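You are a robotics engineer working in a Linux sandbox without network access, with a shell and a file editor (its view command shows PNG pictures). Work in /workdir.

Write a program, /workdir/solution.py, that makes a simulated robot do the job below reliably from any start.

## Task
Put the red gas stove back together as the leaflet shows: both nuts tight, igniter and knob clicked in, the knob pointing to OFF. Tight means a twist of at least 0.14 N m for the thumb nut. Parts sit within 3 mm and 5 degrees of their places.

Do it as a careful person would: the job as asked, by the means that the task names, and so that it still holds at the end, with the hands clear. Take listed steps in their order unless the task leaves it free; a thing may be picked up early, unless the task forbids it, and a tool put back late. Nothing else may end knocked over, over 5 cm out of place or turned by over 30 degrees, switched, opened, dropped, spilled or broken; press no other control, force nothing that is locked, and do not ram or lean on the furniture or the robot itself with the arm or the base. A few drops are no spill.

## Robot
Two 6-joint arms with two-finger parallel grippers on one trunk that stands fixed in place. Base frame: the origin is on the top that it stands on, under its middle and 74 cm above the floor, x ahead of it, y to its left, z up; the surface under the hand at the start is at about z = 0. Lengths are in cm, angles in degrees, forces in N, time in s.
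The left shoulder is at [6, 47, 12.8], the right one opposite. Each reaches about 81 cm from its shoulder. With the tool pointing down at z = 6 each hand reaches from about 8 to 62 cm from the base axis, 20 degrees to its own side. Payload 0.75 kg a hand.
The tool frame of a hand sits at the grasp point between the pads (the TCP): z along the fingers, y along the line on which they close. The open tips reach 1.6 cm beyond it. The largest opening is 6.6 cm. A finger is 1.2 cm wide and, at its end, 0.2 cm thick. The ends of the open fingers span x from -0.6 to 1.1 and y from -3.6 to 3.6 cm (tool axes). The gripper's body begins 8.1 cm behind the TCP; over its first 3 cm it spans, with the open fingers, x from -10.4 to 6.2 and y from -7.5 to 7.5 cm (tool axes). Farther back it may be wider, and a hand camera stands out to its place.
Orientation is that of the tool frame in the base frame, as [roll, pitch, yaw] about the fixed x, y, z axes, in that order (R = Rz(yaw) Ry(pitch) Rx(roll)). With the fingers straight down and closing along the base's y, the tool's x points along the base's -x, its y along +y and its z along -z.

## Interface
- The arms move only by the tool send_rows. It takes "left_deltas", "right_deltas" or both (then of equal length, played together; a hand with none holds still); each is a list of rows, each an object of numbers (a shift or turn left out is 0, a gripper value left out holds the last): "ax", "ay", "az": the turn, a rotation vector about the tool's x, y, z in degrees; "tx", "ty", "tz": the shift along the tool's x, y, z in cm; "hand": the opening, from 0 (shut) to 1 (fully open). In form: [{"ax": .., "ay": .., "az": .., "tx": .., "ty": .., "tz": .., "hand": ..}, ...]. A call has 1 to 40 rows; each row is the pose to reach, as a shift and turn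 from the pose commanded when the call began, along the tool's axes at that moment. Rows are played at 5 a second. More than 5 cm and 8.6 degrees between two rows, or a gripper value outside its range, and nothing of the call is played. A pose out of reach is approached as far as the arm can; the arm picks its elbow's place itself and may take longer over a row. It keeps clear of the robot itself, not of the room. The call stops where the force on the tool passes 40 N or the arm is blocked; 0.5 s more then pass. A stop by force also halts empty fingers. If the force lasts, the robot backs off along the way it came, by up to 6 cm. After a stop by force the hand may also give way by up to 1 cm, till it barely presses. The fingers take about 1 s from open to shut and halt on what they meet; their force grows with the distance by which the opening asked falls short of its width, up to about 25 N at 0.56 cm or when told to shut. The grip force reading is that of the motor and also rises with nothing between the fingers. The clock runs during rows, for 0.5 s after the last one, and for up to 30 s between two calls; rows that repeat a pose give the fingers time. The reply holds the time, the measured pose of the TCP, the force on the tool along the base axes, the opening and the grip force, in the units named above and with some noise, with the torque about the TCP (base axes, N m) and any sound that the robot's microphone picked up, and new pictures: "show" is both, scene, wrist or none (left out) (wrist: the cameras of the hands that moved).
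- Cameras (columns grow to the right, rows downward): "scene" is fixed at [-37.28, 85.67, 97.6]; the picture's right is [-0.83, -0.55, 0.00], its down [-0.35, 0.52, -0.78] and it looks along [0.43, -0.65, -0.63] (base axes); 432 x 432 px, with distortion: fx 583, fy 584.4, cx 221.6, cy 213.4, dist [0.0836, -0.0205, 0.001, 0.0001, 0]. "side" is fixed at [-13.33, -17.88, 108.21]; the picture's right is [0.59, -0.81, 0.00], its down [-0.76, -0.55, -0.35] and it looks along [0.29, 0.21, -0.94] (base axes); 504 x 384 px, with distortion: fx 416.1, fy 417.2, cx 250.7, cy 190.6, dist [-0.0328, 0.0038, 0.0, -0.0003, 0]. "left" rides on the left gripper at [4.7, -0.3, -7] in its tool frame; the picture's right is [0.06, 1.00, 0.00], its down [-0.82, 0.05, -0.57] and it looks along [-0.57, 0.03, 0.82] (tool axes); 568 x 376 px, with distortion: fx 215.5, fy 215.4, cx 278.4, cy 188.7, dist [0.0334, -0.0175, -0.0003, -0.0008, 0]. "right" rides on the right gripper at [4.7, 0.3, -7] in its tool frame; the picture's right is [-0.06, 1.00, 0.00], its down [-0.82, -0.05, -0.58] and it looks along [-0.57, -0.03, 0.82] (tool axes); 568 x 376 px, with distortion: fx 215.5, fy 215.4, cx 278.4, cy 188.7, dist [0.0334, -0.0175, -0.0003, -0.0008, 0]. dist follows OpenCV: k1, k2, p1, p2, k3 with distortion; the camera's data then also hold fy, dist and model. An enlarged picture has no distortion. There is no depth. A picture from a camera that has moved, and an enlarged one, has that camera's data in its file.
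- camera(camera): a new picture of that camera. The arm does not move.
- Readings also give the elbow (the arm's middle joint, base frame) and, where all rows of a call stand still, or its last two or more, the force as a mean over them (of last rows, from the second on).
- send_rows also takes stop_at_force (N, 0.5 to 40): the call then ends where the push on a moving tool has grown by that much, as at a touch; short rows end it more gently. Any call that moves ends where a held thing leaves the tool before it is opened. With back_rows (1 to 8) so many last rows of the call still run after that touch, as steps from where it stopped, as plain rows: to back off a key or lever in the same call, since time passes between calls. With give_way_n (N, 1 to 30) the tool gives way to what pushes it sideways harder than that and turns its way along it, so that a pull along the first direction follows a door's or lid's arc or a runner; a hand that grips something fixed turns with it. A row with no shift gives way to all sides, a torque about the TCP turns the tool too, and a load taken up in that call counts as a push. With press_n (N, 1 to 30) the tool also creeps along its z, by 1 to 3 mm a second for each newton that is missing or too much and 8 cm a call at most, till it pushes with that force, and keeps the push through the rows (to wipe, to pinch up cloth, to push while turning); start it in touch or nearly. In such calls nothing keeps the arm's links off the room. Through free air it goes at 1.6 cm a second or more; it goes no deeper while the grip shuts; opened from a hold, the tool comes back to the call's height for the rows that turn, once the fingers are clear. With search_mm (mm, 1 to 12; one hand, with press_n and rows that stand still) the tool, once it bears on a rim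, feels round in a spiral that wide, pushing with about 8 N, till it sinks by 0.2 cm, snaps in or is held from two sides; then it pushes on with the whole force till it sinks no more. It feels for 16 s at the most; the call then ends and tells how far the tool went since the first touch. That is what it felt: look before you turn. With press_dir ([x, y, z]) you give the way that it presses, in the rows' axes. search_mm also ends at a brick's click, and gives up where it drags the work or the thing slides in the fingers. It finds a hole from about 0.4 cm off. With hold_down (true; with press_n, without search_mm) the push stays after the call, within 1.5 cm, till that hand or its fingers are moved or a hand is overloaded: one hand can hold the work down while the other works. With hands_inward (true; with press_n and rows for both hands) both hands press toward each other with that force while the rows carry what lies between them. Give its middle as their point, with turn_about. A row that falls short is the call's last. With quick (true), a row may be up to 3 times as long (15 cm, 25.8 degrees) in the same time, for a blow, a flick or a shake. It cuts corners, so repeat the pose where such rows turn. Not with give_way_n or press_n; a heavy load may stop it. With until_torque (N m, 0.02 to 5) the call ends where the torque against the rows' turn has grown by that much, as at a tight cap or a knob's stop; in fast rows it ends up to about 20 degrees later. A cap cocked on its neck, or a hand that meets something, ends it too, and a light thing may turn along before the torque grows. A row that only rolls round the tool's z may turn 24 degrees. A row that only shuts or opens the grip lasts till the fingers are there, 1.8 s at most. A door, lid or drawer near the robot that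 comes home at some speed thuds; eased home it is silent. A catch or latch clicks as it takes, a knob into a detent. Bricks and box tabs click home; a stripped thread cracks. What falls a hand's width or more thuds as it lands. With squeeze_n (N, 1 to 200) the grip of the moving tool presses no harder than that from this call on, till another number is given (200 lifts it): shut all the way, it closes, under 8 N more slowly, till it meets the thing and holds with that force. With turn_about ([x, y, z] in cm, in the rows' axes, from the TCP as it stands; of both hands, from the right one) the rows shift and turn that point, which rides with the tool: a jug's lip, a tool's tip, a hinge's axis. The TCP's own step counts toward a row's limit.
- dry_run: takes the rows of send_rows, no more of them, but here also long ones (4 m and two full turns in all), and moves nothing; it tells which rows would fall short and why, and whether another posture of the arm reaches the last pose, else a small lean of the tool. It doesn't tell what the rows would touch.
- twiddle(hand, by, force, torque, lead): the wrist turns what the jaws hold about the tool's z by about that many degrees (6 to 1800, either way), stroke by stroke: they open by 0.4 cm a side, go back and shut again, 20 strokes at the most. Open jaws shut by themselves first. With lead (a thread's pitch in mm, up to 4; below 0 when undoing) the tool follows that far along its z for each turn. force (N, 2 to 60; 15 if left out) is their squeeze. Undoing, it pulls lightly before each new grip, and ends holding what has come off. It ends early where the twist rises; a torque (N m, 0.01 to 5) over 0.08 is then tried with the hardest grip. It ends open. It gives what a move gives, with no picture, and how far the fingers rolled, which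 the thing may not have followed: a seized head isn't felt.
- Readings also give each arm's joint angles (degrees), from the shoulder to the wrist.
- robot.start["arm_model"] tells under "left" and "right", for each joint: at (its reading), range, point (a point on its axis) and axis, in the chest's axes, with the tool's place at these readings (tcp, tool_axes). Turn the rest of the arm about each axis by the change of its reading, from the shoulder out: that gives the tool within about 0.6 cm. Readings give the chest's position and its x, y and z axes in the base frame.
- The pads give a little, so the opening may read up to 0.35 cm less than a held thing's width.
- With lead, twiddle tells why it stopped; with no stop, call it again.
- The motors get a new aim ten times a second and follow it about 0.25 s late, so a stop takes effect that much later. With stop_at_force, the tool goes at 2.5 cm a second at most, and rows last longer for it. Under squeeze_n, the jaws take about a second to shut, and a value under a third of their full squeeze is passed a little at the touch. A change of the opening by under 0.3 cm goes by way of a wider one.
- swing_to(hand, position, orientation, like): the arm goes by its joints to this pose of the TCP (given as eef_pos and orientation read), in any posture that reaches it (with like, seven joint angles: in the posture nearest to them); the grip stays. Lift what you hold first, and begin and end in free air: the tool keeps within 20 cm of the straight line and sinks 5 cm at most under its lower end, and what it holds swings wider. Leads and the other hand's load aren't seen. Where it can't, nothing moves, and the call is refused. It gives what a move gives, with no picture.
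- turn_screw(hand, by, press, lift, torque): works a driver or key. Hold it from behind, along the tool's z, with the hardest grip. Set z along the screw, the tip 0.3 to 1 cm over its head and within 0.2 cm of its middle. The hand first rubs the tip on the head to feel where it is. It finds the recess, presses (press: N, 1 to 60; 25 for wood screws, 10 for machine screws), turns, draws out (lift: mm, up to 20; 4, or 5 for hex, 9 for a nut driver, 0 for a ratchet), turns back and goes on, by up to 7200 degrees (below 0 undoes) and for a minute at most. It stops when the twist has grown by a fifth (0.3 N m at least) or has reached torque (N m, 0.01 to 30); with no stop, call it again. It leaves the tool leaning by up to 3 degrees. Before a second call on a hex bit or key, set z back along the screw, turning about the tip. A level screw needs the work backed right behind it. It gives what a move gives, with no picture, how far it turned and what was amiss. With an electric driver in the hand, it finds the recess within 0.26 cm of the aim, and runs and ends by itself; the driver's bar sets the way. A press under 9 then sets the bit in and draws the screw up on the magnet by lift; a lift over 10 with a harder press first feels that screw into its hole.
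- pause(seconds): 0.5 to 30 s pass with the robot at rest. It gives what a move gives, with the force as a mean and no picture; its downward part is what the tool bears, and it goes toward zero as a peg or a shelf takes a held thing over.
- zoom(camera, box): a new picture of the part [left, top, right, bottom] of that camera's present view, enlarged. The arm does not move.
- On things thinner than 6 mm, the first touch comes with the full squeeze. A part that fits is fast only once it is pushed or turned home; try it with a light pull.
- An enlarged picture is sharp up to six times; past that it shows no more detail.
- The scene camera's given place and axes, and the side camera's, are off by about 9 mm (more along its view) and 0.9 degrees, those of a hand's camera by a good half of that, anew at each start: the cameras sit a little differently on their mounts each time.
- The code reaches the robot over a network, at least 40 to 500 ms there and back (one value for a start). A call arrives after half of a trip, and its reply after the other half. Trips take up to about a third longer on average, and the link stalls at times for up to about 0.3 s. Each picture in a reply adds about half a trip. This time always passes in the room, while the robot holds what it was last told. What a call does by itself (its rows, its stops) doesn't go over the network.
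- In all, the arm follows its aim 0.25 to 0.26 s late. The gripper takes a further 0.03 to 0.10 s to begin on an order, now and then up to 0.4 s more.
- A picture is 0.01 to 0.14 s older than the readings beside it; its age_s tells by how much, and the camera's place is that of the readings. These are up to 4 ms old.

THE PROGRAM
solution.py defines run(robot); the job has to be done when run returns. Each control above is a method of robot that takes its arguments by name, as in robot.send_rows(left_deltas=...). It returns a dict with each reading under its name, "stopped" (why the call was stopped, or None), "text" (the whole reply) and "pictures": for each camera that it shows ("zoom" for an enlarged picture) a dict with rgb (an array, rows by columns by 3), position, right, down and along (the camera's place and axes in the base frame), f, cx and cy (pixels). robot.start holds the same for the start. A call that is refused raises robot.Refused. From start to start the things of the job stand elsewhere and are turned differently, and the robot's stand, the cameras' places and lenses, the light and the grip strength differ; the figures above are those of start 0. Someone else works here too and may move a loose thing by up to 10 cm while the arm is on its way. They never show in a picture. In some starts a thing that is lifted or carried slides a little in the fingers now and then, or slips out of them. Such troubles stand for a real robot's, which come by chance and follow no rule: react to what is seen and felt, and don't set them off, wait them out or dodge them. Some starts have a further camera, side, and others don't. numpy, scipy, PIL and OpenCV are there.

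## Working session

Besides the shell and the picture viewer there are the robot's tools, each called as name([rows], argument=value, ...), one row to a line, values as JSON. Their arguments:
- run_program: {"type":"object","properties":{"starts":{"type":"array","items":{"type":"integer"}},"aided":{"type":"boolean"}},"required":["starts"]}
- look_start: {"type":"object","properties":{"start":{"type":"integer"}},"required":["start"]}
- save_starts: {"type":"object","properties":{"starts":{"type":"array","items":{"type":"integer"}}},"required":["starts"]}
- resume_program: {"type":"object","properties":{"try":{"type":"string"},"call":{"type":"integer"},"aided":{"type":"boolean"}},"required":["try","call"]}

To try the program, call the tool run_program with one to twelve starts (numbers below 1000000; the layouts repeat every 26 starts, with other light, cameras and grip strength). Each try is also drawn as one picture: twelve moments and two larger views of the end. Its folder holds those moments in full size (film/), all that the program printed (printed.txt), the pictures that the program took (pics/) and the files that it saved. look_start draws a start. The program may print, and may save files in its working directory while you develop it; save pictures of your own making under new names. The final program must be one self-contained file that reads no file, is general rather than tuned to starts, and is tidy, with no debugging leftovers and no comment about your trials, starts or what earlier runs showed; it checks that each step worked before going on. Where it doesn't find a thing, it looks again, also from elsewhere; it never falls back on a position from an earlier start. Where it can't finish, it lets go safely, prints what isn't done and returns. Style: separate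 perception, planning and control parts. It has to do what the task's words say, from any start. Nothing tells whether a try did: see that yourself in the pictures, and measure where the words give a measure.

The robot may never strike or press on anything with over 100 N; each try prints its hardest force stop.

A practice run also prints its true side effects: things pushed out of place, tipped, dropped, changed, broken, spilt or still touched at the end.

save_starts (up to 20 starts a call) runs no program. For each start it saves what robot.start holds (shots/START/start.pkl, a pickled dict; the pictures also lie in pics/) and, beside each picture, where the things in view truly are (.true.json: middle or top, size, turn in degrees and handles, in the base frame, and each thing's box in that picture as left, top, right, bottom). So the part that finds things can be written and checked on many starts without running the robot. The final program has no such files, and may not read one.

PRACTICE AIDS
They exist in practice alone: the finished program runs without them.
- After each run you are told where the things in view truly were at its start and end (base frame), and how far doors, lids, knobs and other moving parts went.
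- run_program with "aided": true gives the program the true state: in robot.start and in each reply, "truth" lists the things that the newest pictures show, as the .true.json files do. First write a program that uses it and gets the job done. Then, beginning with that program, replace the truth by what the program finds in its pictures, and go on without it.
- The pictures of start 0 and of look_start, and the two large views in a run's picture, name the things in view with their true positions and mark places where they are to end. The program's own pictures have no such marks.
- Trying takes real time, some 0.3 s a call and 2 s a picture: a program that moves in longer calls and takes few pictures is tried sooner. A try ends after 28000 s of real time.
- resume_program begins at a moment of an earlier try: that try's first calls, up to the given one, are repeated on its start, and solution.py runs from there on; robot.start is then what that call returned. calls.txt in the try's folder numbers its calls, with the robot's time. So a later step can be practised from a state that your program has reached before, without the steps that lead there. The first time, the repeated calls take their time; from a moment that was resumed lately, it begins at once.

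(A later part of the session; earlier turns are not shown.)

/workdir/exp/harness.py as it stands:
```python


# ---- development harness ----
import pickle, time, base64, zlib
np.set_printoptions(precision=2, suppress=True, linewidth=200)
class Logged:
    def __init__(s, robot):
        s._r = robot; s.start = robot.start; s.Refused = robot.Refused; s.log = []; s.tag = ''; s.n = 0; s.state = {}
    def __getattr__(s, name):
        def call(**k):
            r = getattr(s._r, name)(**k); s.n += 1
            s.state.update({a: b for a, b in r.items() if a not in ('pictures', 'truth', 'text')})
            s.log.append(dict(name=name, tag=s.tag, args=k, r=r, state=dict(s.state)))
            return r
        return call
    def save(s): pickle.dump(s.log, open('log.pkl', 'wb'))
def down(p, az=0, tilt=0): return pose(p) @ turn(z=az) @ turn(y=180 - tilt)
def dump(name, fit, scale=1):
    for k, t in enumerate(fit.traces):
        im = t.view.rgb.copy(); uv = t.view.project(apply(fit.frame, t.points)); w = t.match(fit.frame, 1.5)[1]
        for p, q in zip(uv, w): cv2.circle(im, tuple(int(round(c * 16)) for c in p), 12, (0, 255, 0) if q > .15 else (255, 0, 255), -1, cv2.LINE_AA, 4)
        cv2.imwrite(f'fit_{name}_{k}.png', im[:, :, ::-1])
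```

```bash
cd /workdir; ls; wc -l src/*.py exp/*.py; cat mk.sh; cat exp/aid.py exp/watch.py exp/j2.py
```

```text
__pycache__
dev
exp
mk.sh
pics
runs
shots
solution.py
src
src_ctx6
start0
view
   137 src/00_head.py
   203 src/10_solids.py
   306 src/20_models.py
   170 src/30_edges.py
   146 src/35_find.py
    67 src/40_calibration.py
   175 src/45_sight.py
    46 src/50_chain.py
   264 src/60_plans.py
   236 src/70_arm.py
   420 src/80_skills.py
    50 src/90_job.py
    13 exp/aid.py
    63 exp/base.py
    17 exp/e1.py
    36 exp/e2.py
    32 exp/e3.py
    25 exp/e4.py
    45 exp/e5.py
    20 exp/e6.py
    23 exp/e7.py
    20 exp/e8.py
    19 exp/e9.py
    22 exp/harness.py
    36 exp/j1.py
    22 exp/j2.py
     1 exp/layouts.py
    81 exp/proto.py
   111 exp/watch.py
  2806 total
#!/bin/bash
cat /workdir/src/*.py /workdir/exp/harness.py "$@" > /workdir/solution.py; python3 -m py_compile /workdir/solution.py
NAMES={'red stove case':CASE,'burner body':BODY,'drip plate':PLATE,'flame ring':RING,'burner cap':CAP,'pan prong':PRONG,'igniter':IGNITER,'stove knob':KNOB,'thumb nut':NUT,'prong rack':RACK,'parts board':BOARD,'leaflet':LEAFLET}
def true_frame(t):
    k=NAMES[t['name']];F=shift(*t['centre'][:2])@turn(z=t['yaw'])
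    if k is CASE: return F@shift(-4.7)
    if k is LEAFLET: return F@turn(z=90)@shift(-9.65)
    if k is BOARD: return F@shift(6)
    if k is RACK: return F@turn(z=90)@shift(-1)
    if k is KNOB: return F@turn(z=-90)
    if k is PRONG: return F@turn(z=180)@shift(-2,0,1.2)
    if k is IGNITER: return F@shift(z=.8)
    if k is NUT and t['tilt']>45: return F@NUT.lying[0]
    if k is NUT: return raised(F,t['centre'][2]-.8)
    return F


# ---- development watch: logs fits, compares with truth ----
import sys, traceback
LOG=open('dev.txt','w');CUR={};NF=[0];FITS=[]
def log(*a): print('%4d %5.0f'%(CUR['R'].n,CUR['R'].state.get('time_s',0)),*a,file=LOG,flush=True)
def v2s(v): return '['+' '.join('%.2f'%x for x in v[:3])+'|'+' '.join('%.1f'%x for x in v[3:])+']'
def short(t): return t.kind.name.split()[-1]
def keep(name,fit,thing,start,others):
    NF[0]+=1
    for k,t in enumerate(fit.traces[:1]):
        im=t.view.rgb.copy(); uv=t.view.project(apply(fit.frame,t.points)); w=t.match(fit.frame,1.5)[1]
        for p,q in zip(uv,w): cv2.circle(im,tuple(int(round(c*16)) for c in p),12,(0,255,0) if q>.15 else (255,0,255),-1,cv2.LINE_AA,4)
        cv2.imwrite(f'fit_{NF[0]:03d}_{name}.jpg',im[:,:,::-1],[1,92])
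        v=t.view;FITS.append(dict(n=NF[0],name=name,call=CUR['R'].n,rgb=v.rgb,focal=v.focal,centre=v.centre,lens=v.lens,frame=v.frame,fingers=[(distance(f[0].corners[:4].mean(0),f[2].corners[:4].mean(0))-.17,T) for f,T in v.fingers],start=start,fit=fit.frame,support=fit.support,things=[(o.kind.name,o.frame,o is thing,o.rides_on(thing)) for o in CUR['F'].scene.things]))
    return NF[0]
_fit=Sight.fit
def fit_(s,view,thing,*a,**k):
    st=thing.frame;f=_fit(s,view,thing,*a,**k);n=keep(short(thing)+'_held'*isinstance(thing.holder,Arm),f,thing,st,None)
    log('  fit',n,short(thing),'%.2f/%d'%(f.support,f.points),v2s(np.r_[f.frame[:3,3]-st[:3,3],rotation_vector(f.frame[:3,:3]@st[:3,:3].T)]),'z %.2f'%(f.frame[2,3]-(thing.root.frame[2,3] if thing.root is not thing else 0)));return f
Sight.fit=fit_
_th=Sight.track_held
def th_(s,view,thing,*a,**k):
    l0=thing.local.copy();ok=_th(s,view,thing,*a,**k);p=apply(inverse(l0),thing.kind.pad)
    log('  held',short(thing),ok,v2s(np.r_[apply(thing.local,p)-thing.kind.pad,rotation_vector(thing.local[:3,:3]@l0[:3,:3].T)]));return ok
Sight.track_held=th_
_riv=Sight.rivals
def riv_(s,views,thing,*a,**k):
    r=_riv(s,views,thing,*a,**k);log('  rivals',short(thing),len(views),' '.join('%.2f(%.0f,%.0f,%.0f)'%(q,*f[:2,3],yaw_of(f)) for q,f in r[:4]));return r
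Sight.rivals=riv_
def watch(cls,name,before=None,after=None):
    old=getattr(cls,name)
    def new(s,*a,**k):
        if before: log(name,before(s,*a,**k))
        r=old(s,*a,**k)
        if after: log('  '+name,after(s,r,*a,**k))
        return r
    setattr(cls,name,new)
def e2s(a,goal,pt): return '[%.2f %.2f %.2f]'%tuple(a.error(goal,pt))
def snd(a): return ' '.join(l for l in a.reply['text'].splitlines() if l.startswith('heard'))
def lean_of(T): return 180-tilt_of(T)
watch(Fitter,'take',lambda s,t,m:f'{short(t)} {m.arm.side} lean {lean_of(m.grasp):.0f} cost {m.cost:.1f} to {short(m.seat.holder) if m.seat.holder else "table"}',lambda s,r,t,m:f'{r} width {m.arm.opening}')
watch(Fitter,'put',lambda s,a,t,seat:f'{short(t)} {a.side}',lambda s,r,a,t,seat:f'{a.sounds[-2:]}')
watch(Fitter,'release',None,lambda s,r,a,t,seat:f'{short(t)} {r} {v2s(to_vector(inverse(seat.frame)@t.frame))} TRUE {true_rel(t)}')
TR={}
def true_rel(t):
    T=[x for e in CUR['R'].log[-4:] for x in e['r'].get('truth') or ()];st=[x for x in T if x['name']=='red stove case']
    if st: TR['stove']=true_frame(st[-1])
    c=[x for x in T if NAMES.get(x['name']) is t.kind]
    if not c or 'stove' not in TR: return '-'
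    mine=apply(inverse(CUR['F'].scene.one(CASE).frame),t.middle);x=min(c[::-1],key=lambda x:distance(apply(inverse(TR['stove']),x['centre']),mine))
    return '%s foot %.1f yaw %.0f tilt %s'%(apply(inverse(TR['stove']),x['centre']).round(1),x['foot_top_z'][0],wrap(x['yaw']-yaw_of(TR['stove'])),x['tilt'])
watch(Sight,'misfit',None,lambda s,r,v,t:'%s %.2f %.1f'%(short(t),*r))
watch(Fitter,'recover',lambda s,t,h:f'{short(t)} TRUE {true_rel(t)}')
_ap=Fitter.approach
def ap_(s,arm,t,seat):
    r=_ap(s,arm,t,seat)
    if t.kind is KNOB and seat.holder: CUR['R'].tag='keep_shaft';arm.zoom(apply(seat.frame,grid((-1,1),(-1,1),(0,1),2)));CUR['R'].tag=''
    return r
Fitter.approach=ap_
watch(Fitter,'hunt',lambda s,t:short(t))
TW=[]
watch(Arm,'roll',None,lambda s,r,a,*x,**k:'') if 0 else None
_roll=Arm.roll
def roll_(s,angle,*a,**k):
    r=_roll(s,angle,*a,**k)
    if 'until_torque' in k: TW.append('%.2f%s'%(s.reply[s.side+'_wrist_torque'][2],'!'*r)+('(w%.2f)'%s.opening)*(not s.holds(NUT)))
    return r
Arm.roll=roll_
def tw_(*a):
    t=' '.join(TW);TW.clear();return t
watch(Fitter,'screw_down',None,tw_)
_note=Arm.note
def note_(s,r):
    _note(s,r)
    if 'R' in CUR and r.get('stopped') and 'torque grew' not in r['stopped'] or 'heard' in r['text']: log('  !!',s.side,r.get('stopped'),extra_text(r)[:200],'w',s.opening,'at',s.frame[:3,3].round(1))
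Arm.note=note_
_T=Trouble
class Trouble(_T):
    def __init__(s,m): super().__init__(m);log('TROUBLE',m,tw_())
watch(Fitter,'look_round',lambda s,a,t:short(t))
watch(Fitter,'calibrate',None,lambda s,r,a,st:f'{a.side} off {a.offsets.round(1)} {v2s(to_vector(r))}')
watch(Arm,'settle',None,lambda s,r,g,p,*a,**k:e2s(s,g,p))
watch(Arm,'land',None,lambda s,r,g,p,*a,**k:e2s(s,g,p)+snd(s))
watch(Arm,'sink',None,lambda s,r,g,p:e2s(s,g,p)+snd(s)+str(s.reply[s.side+'_ft_force']))
watch(Arm,'press',None,lambda s,r,f,p:f'{f} z {apply(s.frame,p)[2]:.2f} {snd(s)}')
_sp=spot_stove
def spot_stove(view,guess):
    f=_sp(view,guess);log('  spot %.2f'%f.support,v2s(to_vector(inverse(guess)@f.frame)));return f
def extra_text(r): return ' | '.join(l for l in r['text'].splitlines() if not l.startswith(('left_','right_','chest','time_s')) and 'joints allow' not in l)
def finish(R):
    for e in R.log:
        for p in (e['r'].get('pictures') or {}).values():
            if not e['tag'].startswith('keep'): p.pop('rgb',None) if e['r'] is not R.start else None
    R.save();pickle.dump(FITS,open('fits.pkl','wb'))
def check_truth(F,R):
    T={}
    for r in [R.start]+[e['r'] for e in R.log]:
        for t in r.get('truth') or (): T[(t['name'],round(t['centre'][0]),round(t['centre'][1]))]=t
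    T=[(NAMES[t['name']],true_frame(t)) for t in T.values() if t['name'] in NAMES]
    st=[f for k,f in T if k is CASE]
    if not st: return
    fix=F.scene.one(CASE).frame@inverse(st[0]);txt='stove '+v2s(to_vector(inverse(st[0])@F.scene.one(CASE).frame))
    for t in F.scene.things:
        if t.holder is None and t.kind is not CASE:
            c=[fix@f for k,f in T if k is t.kind]
            if not c: continue
            f=min(c,key=lambda f:distance(f[:2,3],t.frame[:2,3]));d=distance(f[:2,3],t.frame[:2,3]);a=wrap(yaw_of(f)-yaw_of(t.frame),t.kind.period or 1e-3)
            txt+=f' {short(t)} {d:.1f}/{a:.0f}'
            if d>2.5 or abs(a)>15 and t.kind is not KNOB: txt+='!!';print('WRONG',short(t))
    log(txt)
_run=run
_fi=Fitter.__init__
def fi_(s,r): CUR['F']=s;_fi(s,r)
Fitter.__init__=fi_
_fp=Fitter.find_parts
def fp_(s): _fp(s);check_truth(s,CUR['R']);CUR['R'].tag=''
Fitter.find_parts=fp_
for n in ('look_round','hunt'):
    def mk(old):
        def new(s,*a):
            R=CUR['R'];R.tag='keep_'+old.__name__
            try:
                R.camera(camera='scene');return old(s,*a)
            finally: R.tag=''
        return new
    setattr(Fitter,n,mk(getattr(Fitter,n)))
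def run(robot):
    R=Logged(robot);CUR['R']=R;R.tag='keep'
    try: _run(R)
    except Exception as e:
        log(traceback.format_exc());print('FAILED',repr(e))
    finally: finish(R)
```

```bash
cd /workdir; cat src/00_head.py src/20_models.py
```

```text
"""Reassembles the red gas stove with two arms, in the order of its leaflet.

Lengths are in cm, angles in degrees, poses are 4 x 4 matrices in the base frame.
"""
import itertools
from contextlib import suppress
from dataclasses import dataclass, field, replace
from functools import lru_cache
from operator import itemgetter

import cv2
import numpy as np
from scipy.optimize import least_squares
from scipy.spatial import ConvexHull
from scipy.spatial.transform import Rotation


class Trouble(Exception):
    """A step did not go as it should."""


class Bump(Trouble):
    """A motion ended because the hand met something."""


class DeadEnd(Exception):
    """The job cannot go on."""


# ======================================================================================
# Geometry
# ======================================================================================

UP = np.array([0.0, 0.0, 1.0])


def unit(v):
    v = np.asarray(v, float)
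    return v / np.maximum(np.linalg.norm(v, axis=-1, keepdims=True), 1e-12)


def wrap(angle, period=360.0):
    return (angle + period / 2) % period - period / 2


def rotation(vector):
    return cv2.Rodrigues(np.radians(np.asarray(vector, float)))[0]


def rotation_vector(matrix):
    return np.degrees(Rotation.from_matrix(matrix[:3, :3]).as_rotvec())


def pose(position=(0, 0, 0), axes=np.eye(3)):
    result = np.eye(4)
    result[:3, :3], result[:3, 3] = axes, position
    return result


def shift(x=0.0, y=0.0, z=0.0):
    return pose((x, y, z))


def turn(x=0.0, y=0.0, z=0.0):
    return pose(axes=rotation((x, y, z)))


def raised(frame, height):
    return shift(z=height) @ frame


def swung(frame, point, vector):
    """The frame turned about a point by a rotation vector."""
    return pose(point, rotation(vector)) @ pose(-point) @ frame


def hand_pose(position, azimuth=0.0, lean=0.0):
    """The tool pointing down, its camera looking along azimuth; a lean points the fingers that way too."""
    return pose(position) @ turn(z=azimuth) @ turn(y=180 - lean)


def inverse(frame):
    return pose(-frame[:3, :3].T @ frame[:3, 3], frame[:3, :3].T)


def apply(frame, points):
    return np.asarray(points, float) @ frame[:3, :3].T + frame[:3, 3]


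def from_vector(vector):
    return pose(vector[:3], rotation(vector[3:]))


def to_vector(frame):
    return np.r_[frame[:3, 3], rotation_vector(frame)]


def heading(vector):
    return np.degrees(np.arctan2(vector[1], vector[0]))


def yaw_of(frame):
    return heading(frame[:3, 0])


def tilt_of(frame):
    return np.degrees(np.arccos(np.clip(frame[2, 2], -1, 1)))


def distance(a, b):
    return float(np.linalg.norm(np.asarray(a, float) - b))


def level_distance(a, b):
    return float(np.hypot(a[0] - b[0], a[1] - b[1]))


def blend(a, b, share):
    """The pose that share of the way from a to b."""
    return pose(a[:3, 3] + share * (b[:3, 3] - a[:3, 3]),
                a[:3, :3] @ rotation(share * rotation_vector(inverse(a) @ b)))


def levelled(frame):
    """The frame stood upright."""
    return swung(frame, frame[:3, 3], unit(np.cross(frame[:3, 2], UP)) * tilt_of(frame))


def slid(start, end):
    """The frame start, brought as near to end as shifts and turns about the vertical take it."""
    return pose(end[:3, 3], rotation(UP * rotation_vector(end[:3, :3] @ start[:3, :3].T)) @ start[:3, :3])


def angle_between(a, b):
    return float(np.linalg.norm(rotation_vector(inverse(a) @ b)))




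# ======================================================================================
# Models of the hand, the stove and its parts; each part's origin is under its middle
# ======================================================================================

FULL_OPENING = 6.6
TIPS = np.array([0.3, 0.0, 1.6])  # between the fingers' ends, in the tool's frame
PAD = np.array([0.3, 0.0, 1.1])   # where things are held


def finger_section(opening, side, z, x, y):
    return [(TIPS[0] + a, side * (opening / 2 + b), z) for a in x for b in y]


def finger_solids(opening):
    """Both fingers in the tool's frame."""
    solids = []
    for side in (-1, 1):
        end = finger_section(opening, side, TIPS[2], (-0.5, 0.5), (0.0, 0.17))
        middle = finger_section(opening, side, -2.5, (-1.93, 1.29), (0.39, 1.94))
        root = (finger_section(opening, side, -4.3, (-2.6, 1.65), (0.55, 2.7))
                + finger_section(opening, side, -5.4, (-3.0, 2.6), (0.6, 2.8))
                + finger_section(opening, side, -8.0, (-3.0, 2.6), (0.6, 2.8)))
        solids += [Block(end + middle, 'finger'), Block(middle + root, 'finger', traced=False)]
    return solids


def grid(x, y, z, step):
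    """Points that fill a box."""
    return np.array(list(itertools.product(*(np.linspace(a, b, int((b - a) / step) + 2) for a, b in (x, y, z)))))


@lru_cache
def finger_points(opening):
    """Points on the fingers, in the tool's frame."""
    points = []
    for z in np.r_[np.linspace(TIPS[2], -2.5, 11), np.linspace(-3.4, -8, 6)]:
        back, front, inner, outer = (np.interp(-z, (-TIPS[2], 2.5, 4.3, 5.4), row) for row in (
            (-0.5, -1.93, -2.6, -3.0), (0.5, 1.29, 1.65, 2.6), (0.0, 0.39, 0.55, 0.6), (0.17, 1.94, 2.7, 2.8)))
        for side in (-1, 1):
            points += finger_section(opening, side, z, np.linspace(back, front, 5), (inner, outer))
    return np.array(points)


HAND_POINTS = np.concatenate([grid((-10.4, 6.2), (-3.5, 3.5), (-12, -8.1), 2.5), grid((3.2, 6.2), (-2, 2), (-7, -6), 2),
                              grid((-3.5, 3.5), (-7.5, 7.5), (-12, -8.1), 2.5), grid((-3, 3), (-3, 3), (-22, -14), 3)])


def robot_solids(shoulders):
    """The pole in the middle and the arms' stands."""
    solids = [Lathe([(0, 0), (5.3, 0), (5.3, 5), (4, 12), (3, 60), (0, 60)], 'finger')]
    for x, y, _ in shoulders:
        solids += [Lathe([(0, 0), (10.8, 0), (10.8, 1.2), (6.5, 1.2), (6.5, 16), (0, 16)], 'finger', (x, y)),
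                   box((x - 21, x), (y - 5.5, y + 5.5), (0, 6), 'finger')]
    return solids


def hole(radius, z, at=(0, 0)):
    return Lathe([(radius, z + 0.01), (0, z + 0.01)], 'unknown', at=at)


# The stove's origin is under the burner, x points to the gas canister and -y to the word OFF.
FOOT, FLOOR, BRACKET, SOCKET_TOP, LEDGE, RIM, SHAFT_TOP = 1.51, 1.79, 2.59, 3.91, 5.95, 6.55, 7.7
STUDS = (0.0, -5.8), (0.0, 5.8)
SOCKET, SHAFT = (4.0, 0.0), (14.87, -7.25)
STUD_TOP = 3.53


def case_solids():
    well, walls = 9.45, (FOOT, RIM)
    arch = [(14.8 + 4.7 * np.cos(a), 4.27 + 4.23 * np.sin(a)) for a in np.linspace(0, np.pi, 17)]
    solids = [box((-well, well), (-well, well), (FOOT, FLOOR), 'floor'),
              box((-1.58, 1.58), (-7.6, 7.6), (BRACKET - 0.2, BRACKET), 'steel'),
              box((10.12, 19.54), (-11.3, -4.51), (FOOT, RIM - 0.03), 'black', bevel=0.2),
              slab([(10.1, FOOT), (19.5, FOOT), *arch], (-4.34, 11.27), 'red', traced=False),
              Lathe([(0.75, FLOOR), (0.75, SOCKET_TOP), (0.345, SOCKET_TOP), (0.345, 2.5), (0, 2.5)], 'black', SOCKET),
              Lathe([(0.39, BRACKET), (0.39, 3.15), (0.27, 3.45), (0, 3.45)], 'brass'),
              Lathe([(0.29, RIM), (0.29, SHAFT_TOP - 0.15), (0.2, SHAFT_TOP), (0, SHAFT_TOP)], 'brass', SHAFT)]
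    for side, stud in zip((-1, 1), STUDS):
        solids += [box((-10.12, 10.12), (side * well, side * 11.3), walls, 'red', bevel=0.1),
                   box((side * well, side * 10.12), (-well, well), walls, 'red', bevel=0.1),
                   Lathe([(0.285, BRACKET), (0.285, STUD_TOP - 0.15), (0.2, STUD_TOP), (0, STUD_TOP)], 'steel', stud),
                   *(box((end * 7.04, end * well), (side * 7.04, side * well), (LEDGE - 0.1, LEDGE), 'steel')
                     for end in (-1, 1))]
    return solids


def body_solids():
    return [box((-1.39, 1.39), (-7.2, 7.2), (0, 0.26), 'cast'), *(hole(0.39, 0.26, stud) for stud in STUDS),
            Lathe([(1.33, 0.26), (1.33, 3.72), (2.8, 3.72), (2.8, 4.8), (2.27, 4.8), (2.27, 4.04),
                   (0.9, 4.04), (0.9, 0.4), (0, 0.4)], 'cast')]


SLOTS = [turn(z=45 + 90 * n) @ shift(10.02) @ turn(z=180) for n in range(4)]
PLATE_TOP, SLOT_TOP = 0.25, 1.47


def plate_solids():
    solids = [box((-9.25, 9.25), (-9.25, 9.25), (0, PLATE_TOP), 'steel', bore=5.3),
              Lathe([(5.19, 0), (5.5, 0), (5.5, PLATE_TOP), (5.5, 2.0), (5.19, 2.0), (5.19, 0)], 'steel')]
    for slot in SLOTS:
        solids += [box((-1.43, 1.43), (-0.5, 0.5), (PLATE_TOP, SLOT_TOP), 'steel', slot),
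                   box((-1.24, 1.24), (-0.29, 0.29), (SLOT_TOP, SLOT_TOP + 0.01), 'unknown', slot)]
    return solids


def ring_solids():
    return [Lathe([(1.62, 0), (2.2, 0), (2.2, 0.6), (2.75, 0.6), (2.9, 1.7), (1.62, 1.7), (1.62, 0)], 'brass')]


def cap_solids():
    return [Lathe([(0, 0), (1.55, 0), (1.55, 0.95), (2.8, 0.95), (2.8, 1.26), (0, 1.6)], 'black')]


def knob_solids():
    """The pointer lies along +x."""
    return [rod(1.8, (0, 1.18), 'black'), box((-1.71, 1.71), (-0.55, 0.55), (0.9, 2.8), 'black', bevel=0.2),
            box((0.2, 1.47), (-0.16, 0.16), (2.8, 2.81), 'white')]


def nut_solids():
    return [Lathe([(0.33, 0), (0.73, 0), (0.73, 0.35), (1.06, 0.6), (1.06, 1.52), (0.33, 1.6), (0.33, 0)], 'brass'),
            hole(0.33, 1.6), Lathe([(0, -0.01), (0.33, -0.01)], 'unknown')]


def knurled_solids():
    """The nut with its thirty teeth, as an enlarged picture shows it."""
    teeth = [(*radius * rotation((angle + end) * UP)[:2, 0], z) for end in (0, 180) for z in (0.53, 1.53)
             for radius, angle in ((1.015, -6), (1.107, 0), (1.015, 6))]
    return [*(Block(apply(turn(z=angle), teeth), 'unknown') for angle in range(0, 180, 12)),
            rod(0.73, (0, 0.53), 'brass'), Lathe([(0.9, 1.53), (0.4, 1.6), (0, 1.6)], 'brass', traced=False),
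            *nut_solids()[1:]]


def igniter_solids():
    return [Lathe([(0, 0), (0.3, 0), (0.3, 1.05), (0, 1.05)], 'unknown', traced=False),
            Lathe([(0, 1.05), (0.6, 1.05), (0.6, 3.78), (0.4, 4.2), (0, 4.2)], 'white'), rod(0.11, (4.2, 5.5), 'cast')]


def prong_solids():
    """The origin is under the tab and the long arm lies along +x."""
    sides = (-0.15, 0.15)
    return [slab([(-1.1, 0), (1.1, 0), (1.1, 1.9), (-1.1, 1.9)], sides, 'black'),
            slab([(-1.1, 1.83), (1.1, 1.83), (2.0, 3.24), (2.0, 4.3), (-2.0, 4.3), (-2.0, 3.01)], sides, 'black'),
            slab([(1.99, 3.24), (6.0, 3.74), (6.0, 4.3), (1.99, 4.3)], sides, 'black')]


HOLDER_DEPTH = 1.07
IGNITER_IN_BOARD = shift(z=0.8)
PRONGS_IN_RACK = [shift(y=y, z=1.2) for y in (-6, -2, 2, 6)]


def board_solids():
    """The origin is under the igniter's holder."""
    return [box((-14.5, 2.5), (-2.2, 2.2), (0, 0.55), 'wood'), rod(1.1, (0.55, 1.86), 'wood')]


def rack_solids():
    return [box((-2.5, 4.5), (-8, 8), (0, 1.12), 'wood'),
            *(box((-1.63, 1.63), (-0.68, 0.68), (-0.08, 1.15), 'wood', seat) for seat in PRONGS_IN_RACK)]


def leaflet_solids():
    """The origin is at the middle of its foot; it leans toward +x."""
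    return [slab([(0, 0), (0.4, 0), (13.6, 26.3), (13.2, 26.5)], (-21, 21), 'white')]


@dataclass
class Grip:
    """A way to hold a thing."""

    tool: np.ndarray    # in the thing's frame
    pad: np.ndarray     # the point of the tool that is at the thing
    width: float        # between the pads when they hold it
    gape: float         # opening of the fingers round it
    short: float = 0.0  # how far above its seat the thing has to be let go


def grips(point, width, gape, headings=(0, 180), leans=range(-40, 41, 8), pad=PAD):
    """The grips across a point of a thing, with the hand at these headings and leans."""
    return [Grip(hand_pose(point, azimuth, lean) @ pose(np.negative(pad)), np.array(pad), width, gape)
            for azimuth in headings for lean in leans]


def tab_grips():
    """The grips on a prong that lies flat: the corners of the leaning fingers pinch the edges of its tab."""
    found = []
    for side, lean in itertools.product((-1, 1), (-50, -45, -40, 40, 45, 50)):
        tips = (0, side * (0.5 * np.cos(np.radians(lean)) - 0.08), 1.15)
        found.append(Grip(hand_pose(tips, -90 * side * np.sign(lean), lean) @ pose(-TIPS), TIPS, 2.12, 3.0, 0.5))
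    return found


@dataclass(eq=False)
class Kind:
    """A kind of thing, the ways to hold it and the ways in which it rests on the table."""

    name: str
    solids: list
    period: float = 360.0  # the turn after which it looks the same; 0 for a round thing
    grips: list = ()
    stands: bool = True    # whether it stays upright on the table
    lying: tuple = ()      # its poses when it has fallen over
    slack: float = 0.0     # from what tilt it drops back into such a pose
    ledge: tuple = ()      # height and paint of a level face on which small things may rest

    def __post_init__(self):
        self.skin = np.concatenate([solid.skin(1.0) for solid in self.solids])
        self.middle = (self.skin.min(0) + self.skin.max(0)) / 2
        self.size = 2 * np.linalg.norm(self.skin - self.middle, axis=1).max()
        self.turns = [turn(z=angle) for angle in np.arange(0, 360, self.period or 15)]
        self.rests = [np.eye(4)] * self.stands + list(self.lying)


CASE = Kind('stove', case_solids(), ledge=(FLOOR, 'floor'))
LEAFLET = Kind('leaflet', leaflet_solids())
BOARD = Kind('parts board', board_solids(), ledge=(0.55, 'wood'))
RACK = Kind('prong rack', rack_solids(), ledge=(1.12, 'wood'))
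IGNITER = Kind('igniter', igniter_solids(), 0, grips((0, 0, 2.35), 1.1, 3.2, (0,), range(-64, 65, 8), (0.3, 0, 1.35)),
               stands=False, lying=(shift(x=-2.6, z=0.6) @ turn(y=90),))
BODY = Kind('burner body', body_solids(), 180, grips((0, 0, 4.1), 5.56, FULL_OPENING, range(0, 180, 15)),
            ledge=(0.26, 'cast'))
NUT = Kind('thumb nut', nut_solids(), 0, grips((0, 0, 1.0), 2.08, 3.4, (0,), range(-176, 181, 8), (0, 0, 1.1)),
           lying=(shift(x=-0.8, z=1.06) @ turn(y=90),), slack=20)
NUT_ON_ITS_HEAD = shift(z=1.6) @ turn(y=180)
KNURLED = knurled_solids()
PLATE = Kind('drip plate', plate_solids(), 90,
             [grip for angle in range(-30, 31, 15)
              for grip in grips(rotation(angle * UP) @ (5.35, 0, 1.15), 0.26, 2.2, (angle + 90, angle - 90))],
             ledge=(PLATE_TOP, 'steel'))
RING = Kind('flame ring', ring_solids(), 0, grips((0, 0, 1.15), 5.7, FULL_OPENING, (0,)))
CAP = Kind('burner cap', cap_solids(), 0, grips((0, 0, 1.05), 5.48, FULL_OPENING, (0,)))
PRONG = Kind('pan prong', prong_solids(), 360, grips((0.3, 0, 2.8), 0.2, 2.0) + tab_grips(), stands=False,
             lying=tuple(shift(-2, side * 2.15, 0.15) @ turn(x=side * 90) for side in (-1, 1)))
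KNOB = Kind('stove knob', knob_solids(), 360, grips((0, 0, 2.0), 1.05, 3.0))


class Thing:
    """A thing and its pose, given in the frame of what holds it: another thing, a hand or, if None, the table."""

    def __init__(self, kind, local, holder=None, home=None):
        self.kind, self.local, self.holder = kind, local, holder
        self.home = home  # the seat in which it last rested well
        self.grip = None  # how it is or was last held

    @property
    def frame(self):
        return self.local if self.holder is None else self.holder.frame @ self.local

    @property
    def middle(self):
        return apply(self.frame, self.kind.middle)

    @property
    def skin(self):
        return apply(self.frame, self.kind.skin)

    @property
    def root(self):
        """The thing at the bottom of the stack."""
        return self.holder.root if isinstance(self.holder, Thing) else self

    def put(self, frame, holder=None):
        self.local = from_vector(to_vector(frame if holder is None else inverse(holder.frame) @ frame))
        self.holder = holder

    def rides_on(self, other):
        return self.holder is other or (isinstance(self.holder, Thing) and self.holder.rides_on(other))


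@dataclass
class Seat:
    """A place for a thing, in the frame of its holder."""

    holder: Thing
    local: np.ndarray
    depth: float = 0.0          # how far the thing sinks after it first meets the holder
    peck: tuple = (0.09, 0.09)  # how far beside the seat to aim when it does not sink
    play: float = 5.5           # how far it may be askew there
    thread: float = 0.0         # how far it is then screwed down
    clicks: bool = False

    @property
    def frame(self):
        return self.local if self.holder is None else self.holder.frame @ self.local


class Scene:
    """What is known to be on the table."""

    def __init__(self, shoulders):
        self.robot = (robot_solids(shoulders), np.eye(4))
        self.things = []

    def all(self, kind):
        return [thing for thing in self.things if thing.kind is kind]

    def one(self, kind):
        return next(iter(self.all(kind)), None)

    def bodies(self, *left_out):
        return [(thing.kind.solids, thing.frame) for thing in self.things if thing not in left_out]

    def obstacles(self, *left_out):
        return [*self.bodies(*left_out), self.robot]
```

```bash
cd /workdir; cat src/70_arm.py src/90_job.py
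```

```text
# ======================================================================================
# Control: one arm
# ======================================================================================

class Arm:
    """Moves one hand to true poses, allowing for its calibration and for the friction in its joints."""

    STIFFNESS = np.radians([43.0, 265.0, 227.0, 10.0, 37.0, 10.4])  # N m per degree
    ROW_SHIFT, ROW_TURN = 4.6, 8.0

    def __init__(self, robot, side):
        self.robot, self.side, self.sign = robot, side, 1 if side == 'left' else -1
        self.nominal, self.chain = (Chain(robot.start['arm_model'][side], np.array(robot.start['chest position']))
                                    for _ in range(2))
        self.offsets = np.zeros(6)
        self.learnt = np.zeros((2, 6))
        self.sounds = []
        self.table = None
        self.note(robot.start)
        self.mount = inverse(self.read) @ View(robot.start['pictures'][side]).frame
        self.command = self.joints.copy()
        self.adrift = False  # whether the command is only roughly known

    def note(self, reply):
        axes = Rotation.from_euler('xyz', reply[self.side + '_orientation'], degrees=True).as_matrix()
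        self.read = pose(reply[self.side + '_eef_pos'], axes)
        self.joints = self.nominal.solve(self.read)
        self.opening = reply[self.side + '_width']
        self.sounds += [line for line in reply['text'].splitlines() if line.startswith('heard')]
        self.reply = reply

    @property
    def frame(self):
        """The true pose of the tool."""
        return self.chain.forward(self.joints + self.offsets)

    def holds(self, grip):
        return abs(self.opening - grip.width) < min(0.27, 0.7 * grip.width)

    def rebase(self, change):
        """Shifts the arm's idea of where it stands, and turns it about the vertical."""
        self.chain.shoulder = apply(change, self.chain.shoulder)
        self.offsets[0] += yaw_of(change)

    def solve(self, tool):
        """The joint readings at which the tool truly has this pose."""
        return self.chain.solve(tool) - self.offsets

    def slopes(self, point):
        return self.chain.slopes(self.joints + self.offsets, point)

    def error(self, goal, point):
        """Where a point of the tool is, less where it would be at the goal."""
        return apply(self.frame, point) - apply(goal, point)

    # ---- friction ----

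    def lags(self, joints):
        """How far each joint comes to rest from its command, after moving up (row 0) or down (row 1)."""
        lean = np.sin(np.radians(joints[1]))
        return self.learnt + [[-0.15, 0.05 + 0.35 * lean, -0.1, -0.08, -0.25, -0.12],
                              [0.15, max(1.25 + 1.9 * lean, 0.2), 0.8, 0.08, 0.25, 0.12]]

    def aim(self, joints, motion):
        """The command that brings the joints here in the course of this motion."""
        up, down = self.lags(joints)
        share = np.clip(motion / 0.04, -1, 1)
        return joints - (up + down) / 2 - share * (up - down) / 2

    def learn(self, goal, motion):
        moved = np.flatnonzero(np.abs(motion) >= 0.04)
        self.learnt[(motion[moved] < 0).astype(int), moved] += 0.25 * np.clip((self.joints - goal)[moved], -0.6, 0.6)
        self.learnt = np.clip(self.learnt, -1.5, 1.5)

    # ---- calls ----

    def rows_to(self, start, end):
        """Joint commands from start to end, as many as the limits of a row ask for."""
        for count in itertools.count(1):
            steps = np.linspace(start, end, count + 1)
            frames = [self.nominal.forward(step) for step in steps]
            moves = np.array([to_vector(inverse(a) @ b) for a, b in zip(frames, frames[1:])])
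            if (np.linalg.norm(moves.reshape(-1, 2, 3), axis=2) <= (self.ROW_SHIFT, self.ROW_TURN)).all():
                return list(steps[1:])

    def call(self, control, **arguments):
        try:
            self.note(control(**arguments))
        except self.robot.Refused as refusal:
            raise Trouble(f'the {self.side} arm refuses: {refusal}') from refusal

    def play(self, moves, end, opening=None, **options):
        """Sends poses, given in the frame of the commanded one, as rows; end is the last one as a joint command."""
        rows = [dict(zip(('tx', 'ty', 'tz', 'ax', 'ay', 'az'), map(float, to_vector(move)))) for move in moves]
        if opening is not None:
            rows = [dict(row, hand=float(np.clip(opening / FULL_OPENING, 0, 1))) for row in rows]
        self.call(self.robot.send_rows, **{self.side + '_deltas': rows}, **options)
        self.command, stop = end, self.reply['stopped'] or ''
        if stop or 'out of reach' in self.reply['text']:
            self.command, self.adrift = self.joints.copy(), True
        if 'force on the tool' in stop:
            raise Bump(f'the {self.side} hand has met something')
        if stop and 'torque grew' not in stop and ('held thing left' not in stop or opening is None):
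            raise Trouble(stop.split(';')[0])

    def send(self, commands, **options):
        """Plays joint commands. After a stop, a swing on the spot first makes the command a known one again."""
        if self.adrift:
            with suppress(Trouble):
                self.swing(self.aim(self.joints, np.zeros(6)))
        steps = [step for a, b in zip([self.command, *commands], commands) for step in self.rows_to(a, b)]
        for first in range(0, len(steps), 40):
            back, part = inverse(self.nominal.forward(self.command)), steps[first:first + 40]
            self.play([back @ self.nominal.forward(step) for step in part], part[-1], **options)

    def swing(self, joints):
        """Goes by the joints to an absolute command; rows count from there on."""
        tool = self.nominal.forward(joints)
        angles = Rotation.from_matrix(tool[:3, :3]).as_euler('xyz', degrees=True)
        self.call(self.robot.swing_to, hand=self.side, position=tool[:3, 3].tolist(), orientation=angles.tolist(),
                  like=[0, 0, 0, 90, 0, 90, 0])
        self.command, self.adrift = np.array(joints, float), bool(self.reply['stopped'])

    # ---- motions ----

    def follow(self, path, free=True, hold=1, **options):
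        """Runs through joint readings, then eases the command so that nothing creeps on."""
        path = [self.joints, *path]
        commands = [self.aim(b, b - a) for a, b in zip(path, path[1:])]
        motion = path[-1] - path[-2]
        if len(path) > 2:
            commands.insert(0, self.aim(path[0], path[1] - path[0]))
        self.send(commands + commands[-1:] * hold + [self.aim(path[-1], 0 * motion)], **options)
        if free and not self.adrift:
            self.learn(path[-1], motion)

    def line(self, start, end, step):
        """Joint readings along a straight line, about step cm apart."""
        move = to_vector(inverse(start) @ end)
        count = int(max(np.linalg.norm(move[:3]) / step, np.linalg.norm(move[3:]) / 7)) + 1
        return [self.solve(drawn_in(self, blend(start, end, n / count), 12)) for n in range(1, count + 1)]

    def move(self, goal, step=1.0, **options):
        self.follow(self.line(self.frame, goal, step), **options)

    def rise(self, height, step=0.6, **options):
        self.move(raised(self.frame, height), step, free=False, **options)

    def nudged(self, point, move, which):
        """Joint readings that shift a point of the tool as nearly by move as the chosen joints can."""
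        result = self.joints.copy()
        result[which] += np.linalg.lstsq(self.slopes(point)[:len(move), which], move, rcond=None)[0]
        return result

    def settle(self, goal, point, within, heights, tries=5):
        """Corrects the pose till the point is that near its goal across, and between these heights over it.

        Small errors are taken out by the wrist alone, which sticks least.
        """
        for _ in range(tries):
            error = self.error(goal, point)
            aside, askew = np.hypot(*error[:2]), angle_between(goal, self.frame)
            if askew > 1.5 or aside > 0.35 or not heights[0] < error[2] < heights[1]:
                self.follow([self.solve(goal)], hold=2)
            elif aside > within:
                self.follow([self.nudged(point, -error[:2], [3, 4])], hold=2)
            else:
                return

    def land(self, goal, point, within=0.05):
        """From just over the goal, lowers the point onto it by the shoulder alone, which drifts least."""
        for tries_left in range(5, -1, -1):
            error, slope = self.error(goal, point), self.slopes(point)[:, 1]
            miss = error[:2] - slope[:2] * error[2] / slope[2]
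            if np.hypot(*miss) < within * (1.75 - 0.15 * tries_left) or not tries_left:
                break
            self.follow([self.nudged(point, -miss, [3, 4])], hold=2)
        drop = np.eye(6)[1] * (max(error[2], 0) + 0.12) / -slope[2]
        self.follow([self.joints + drop * share for share in (0.25, 0.5, 0.7, 0.87, 1)], free=False)

    def give(self, point):
        """The turn of each joint, in degrees, that one newton of downward push at this point takes."""
        return -self.slopes(point)[2] / 100 / np.radians(1) / self.STIFFNESS

    def sink(self, goal, point):
        """Lowers the point in gentle steps till it is at the goal's height or is held up; tells how high it is then."""
        longest = np.clip(-8 * self.slopes(point)[2] @ self.give(point), 0.3, 0.7)
        height, stalls = self.error(goal, point)[2], 0
        while height > 0.04 and stalls < 2:
            step = min(height + 0.15, longest)
            self.move(raised(self.frame, -step), 0.25, free=False)
            before, height = height, self.error(goal, point)[2]
            stalls += before - height < 0.3 * step
        return height

    def press(self, force, point):
        """Bears down with about this force for a moment."""
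        base, push = self.aim(self.joints, np.array([0, 1, 1, 0, 0, 0])), force * self.give(point)
        self.send([base + share * push for share in (0.3, 0.65, 1, 1, 1)] + [base])

    def set_fingers(self, opening):
        self.play([np.eye(4)] * 2, self.command, opening)

    def roll(self, angle, opening, **options):
        """Sets the fingers, then rolls the wrist alone; tells whether the twist has stopped it."""
        moves = [turn(z=angle * share / 3) for share in (0, 1, 2, 3, 3)]
        self.play(moves, self.command + angle * np.eye(6)[5], opening, **options)
        return 'torque grew' in (self.reply['stopped'] or '')

    # ---- camera ----

    def view(self, picture, joints=None, opening=None):
        """A picture as a view, taken here and now or else at these readings."""
        tool = self.frame if joints is None else self.chain.forward(joints + self.offsets)
        return View(picture, tool @ self.mount, [(finger_solids(opening or self.opening), tool)], self.table)

    def look(self):
        """The picture that came with the last move, else a new one."""
        if self.side not in (self.reply.get('pictures') or ()):
            self.reply = dict(self.reply, pictures=self.robot.camera(camera=self.side)['pictures'])
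        return self.view(self.reply['pictures'][self.side])

    def zoom(self, points):
        """An enlarged view of these points and their surroundings."""
        whole = self.view(self.robot.start['pictures'][self.side])
        pixels = np.clip(whole.project(points), 0, whole.size)
        low, high = pixels.min(0), pixels.max(0)
        share = np.clip(((high - low + 30) / whole.size).max() * 1.15, 1 / 4.5, 1)
        if share > 0.7:
            return self.look()
        half = share * whole.size / 2
        middle = np.clip((low + high) / 2, half, whole.size - half)
        window = [int(value) for value in np.r_[middle - half, middle + half]]
        return self.view(self.robot.zoom(camera=self.side, box=window)['pictures']['zoom'])


# ======================================================================================
# The job
# ======================================================================================

STEPS = ['igniter', 'burner body', 'first nut', 'second nut', 'drip plate', 'flame ring', 'burner cap',
         'first prong', 'second prong', 'third prong', 'fourth prong', 'knob']


def leaflet_steps(scene, arms):
    """Yields (thing, seat, spare seats) in the order of the leaflet."""
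    stove, igniter, body, plate, ring, rack = (scene.one(kind) for kind in (CASE, IGNITER, BODY, PLATE, RING, RACK))
    yield (igniter, Seat(stove, shift(*SOCKET, SOCKET_TOP - 1.0), 1.0, clicks=True),
           [Seat(scene.one(BOARD), IGNITER_IN_BOARD, HOLDER_DEPTH)])
    yield body, Seat(stove, shift(z=BRACKET), 0.94), ()

    studs = [Seat(stove, shift(*stud, STUD_TOP - 0.15), 0.15, thread=0.5) for stud in STUDS]
    for nut, stud in best_pairing(scene, arms, scene.all(NUT), studs):
        yield nut, stud, ()

    yield plate, Seat(stove, shift(z=LEDGE), 0.6, (0.15, 0.15), play=1.4), ()
    yield ring, Seat(body, shift(z=4.15), 0.65, (0.12, 0.12)), ()
    yield scene.one(CAP), Seat(ring, shift(z=1.08), 0.62, (0.12, 0.12)), ()

    shoulder = nearest(arms, rack.frame).chain.shoulder
    slots = sorted((Seat(plate, slot @ shift(z=PLATE_TOP), 1.22, (0.17, 0.1), play=6.5) for slot in SLOTS),
                   key=lambda slot: -distance(slot.frame[:3, 3], shoulder))
    in_rack = [Seat(rack, PRONGS_IN_RACK[0] @ turn(z=end), HOLDER_DEPTH, (0.17, 0.1), play=6.5) for end in (0, 180)]
    for number, prong in enumerate(scene.all(PRONG)):
        yield prong, slots[number], slots[number + 1:] + in_rack

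    yield scene.one(KNOB), Seat(stove, shift(*SHAFT, RIM + 0.1) @ turn(z=-90), 1.05, clicks=True), ()


def run(robot):
    fitter, left_to_do = Fitter(robot), list(STEPS)
    try:
        fitter.survey()
        fitter.take_bearings()
        fitter.find_parts()
        for step in leaflet_steps(fitter.scene, fitter.arms):
            fitter.install(*step)
            left_to_do.pop(0)
    except (Trouble, DeadEnd) as trouble:
        print(f'Giving up: {trouble}. Not fitted: {", ".join(left_to_do)}.')
    else:
        print('The stove is put together.')
    finally:
        fitter.wind_up()
```

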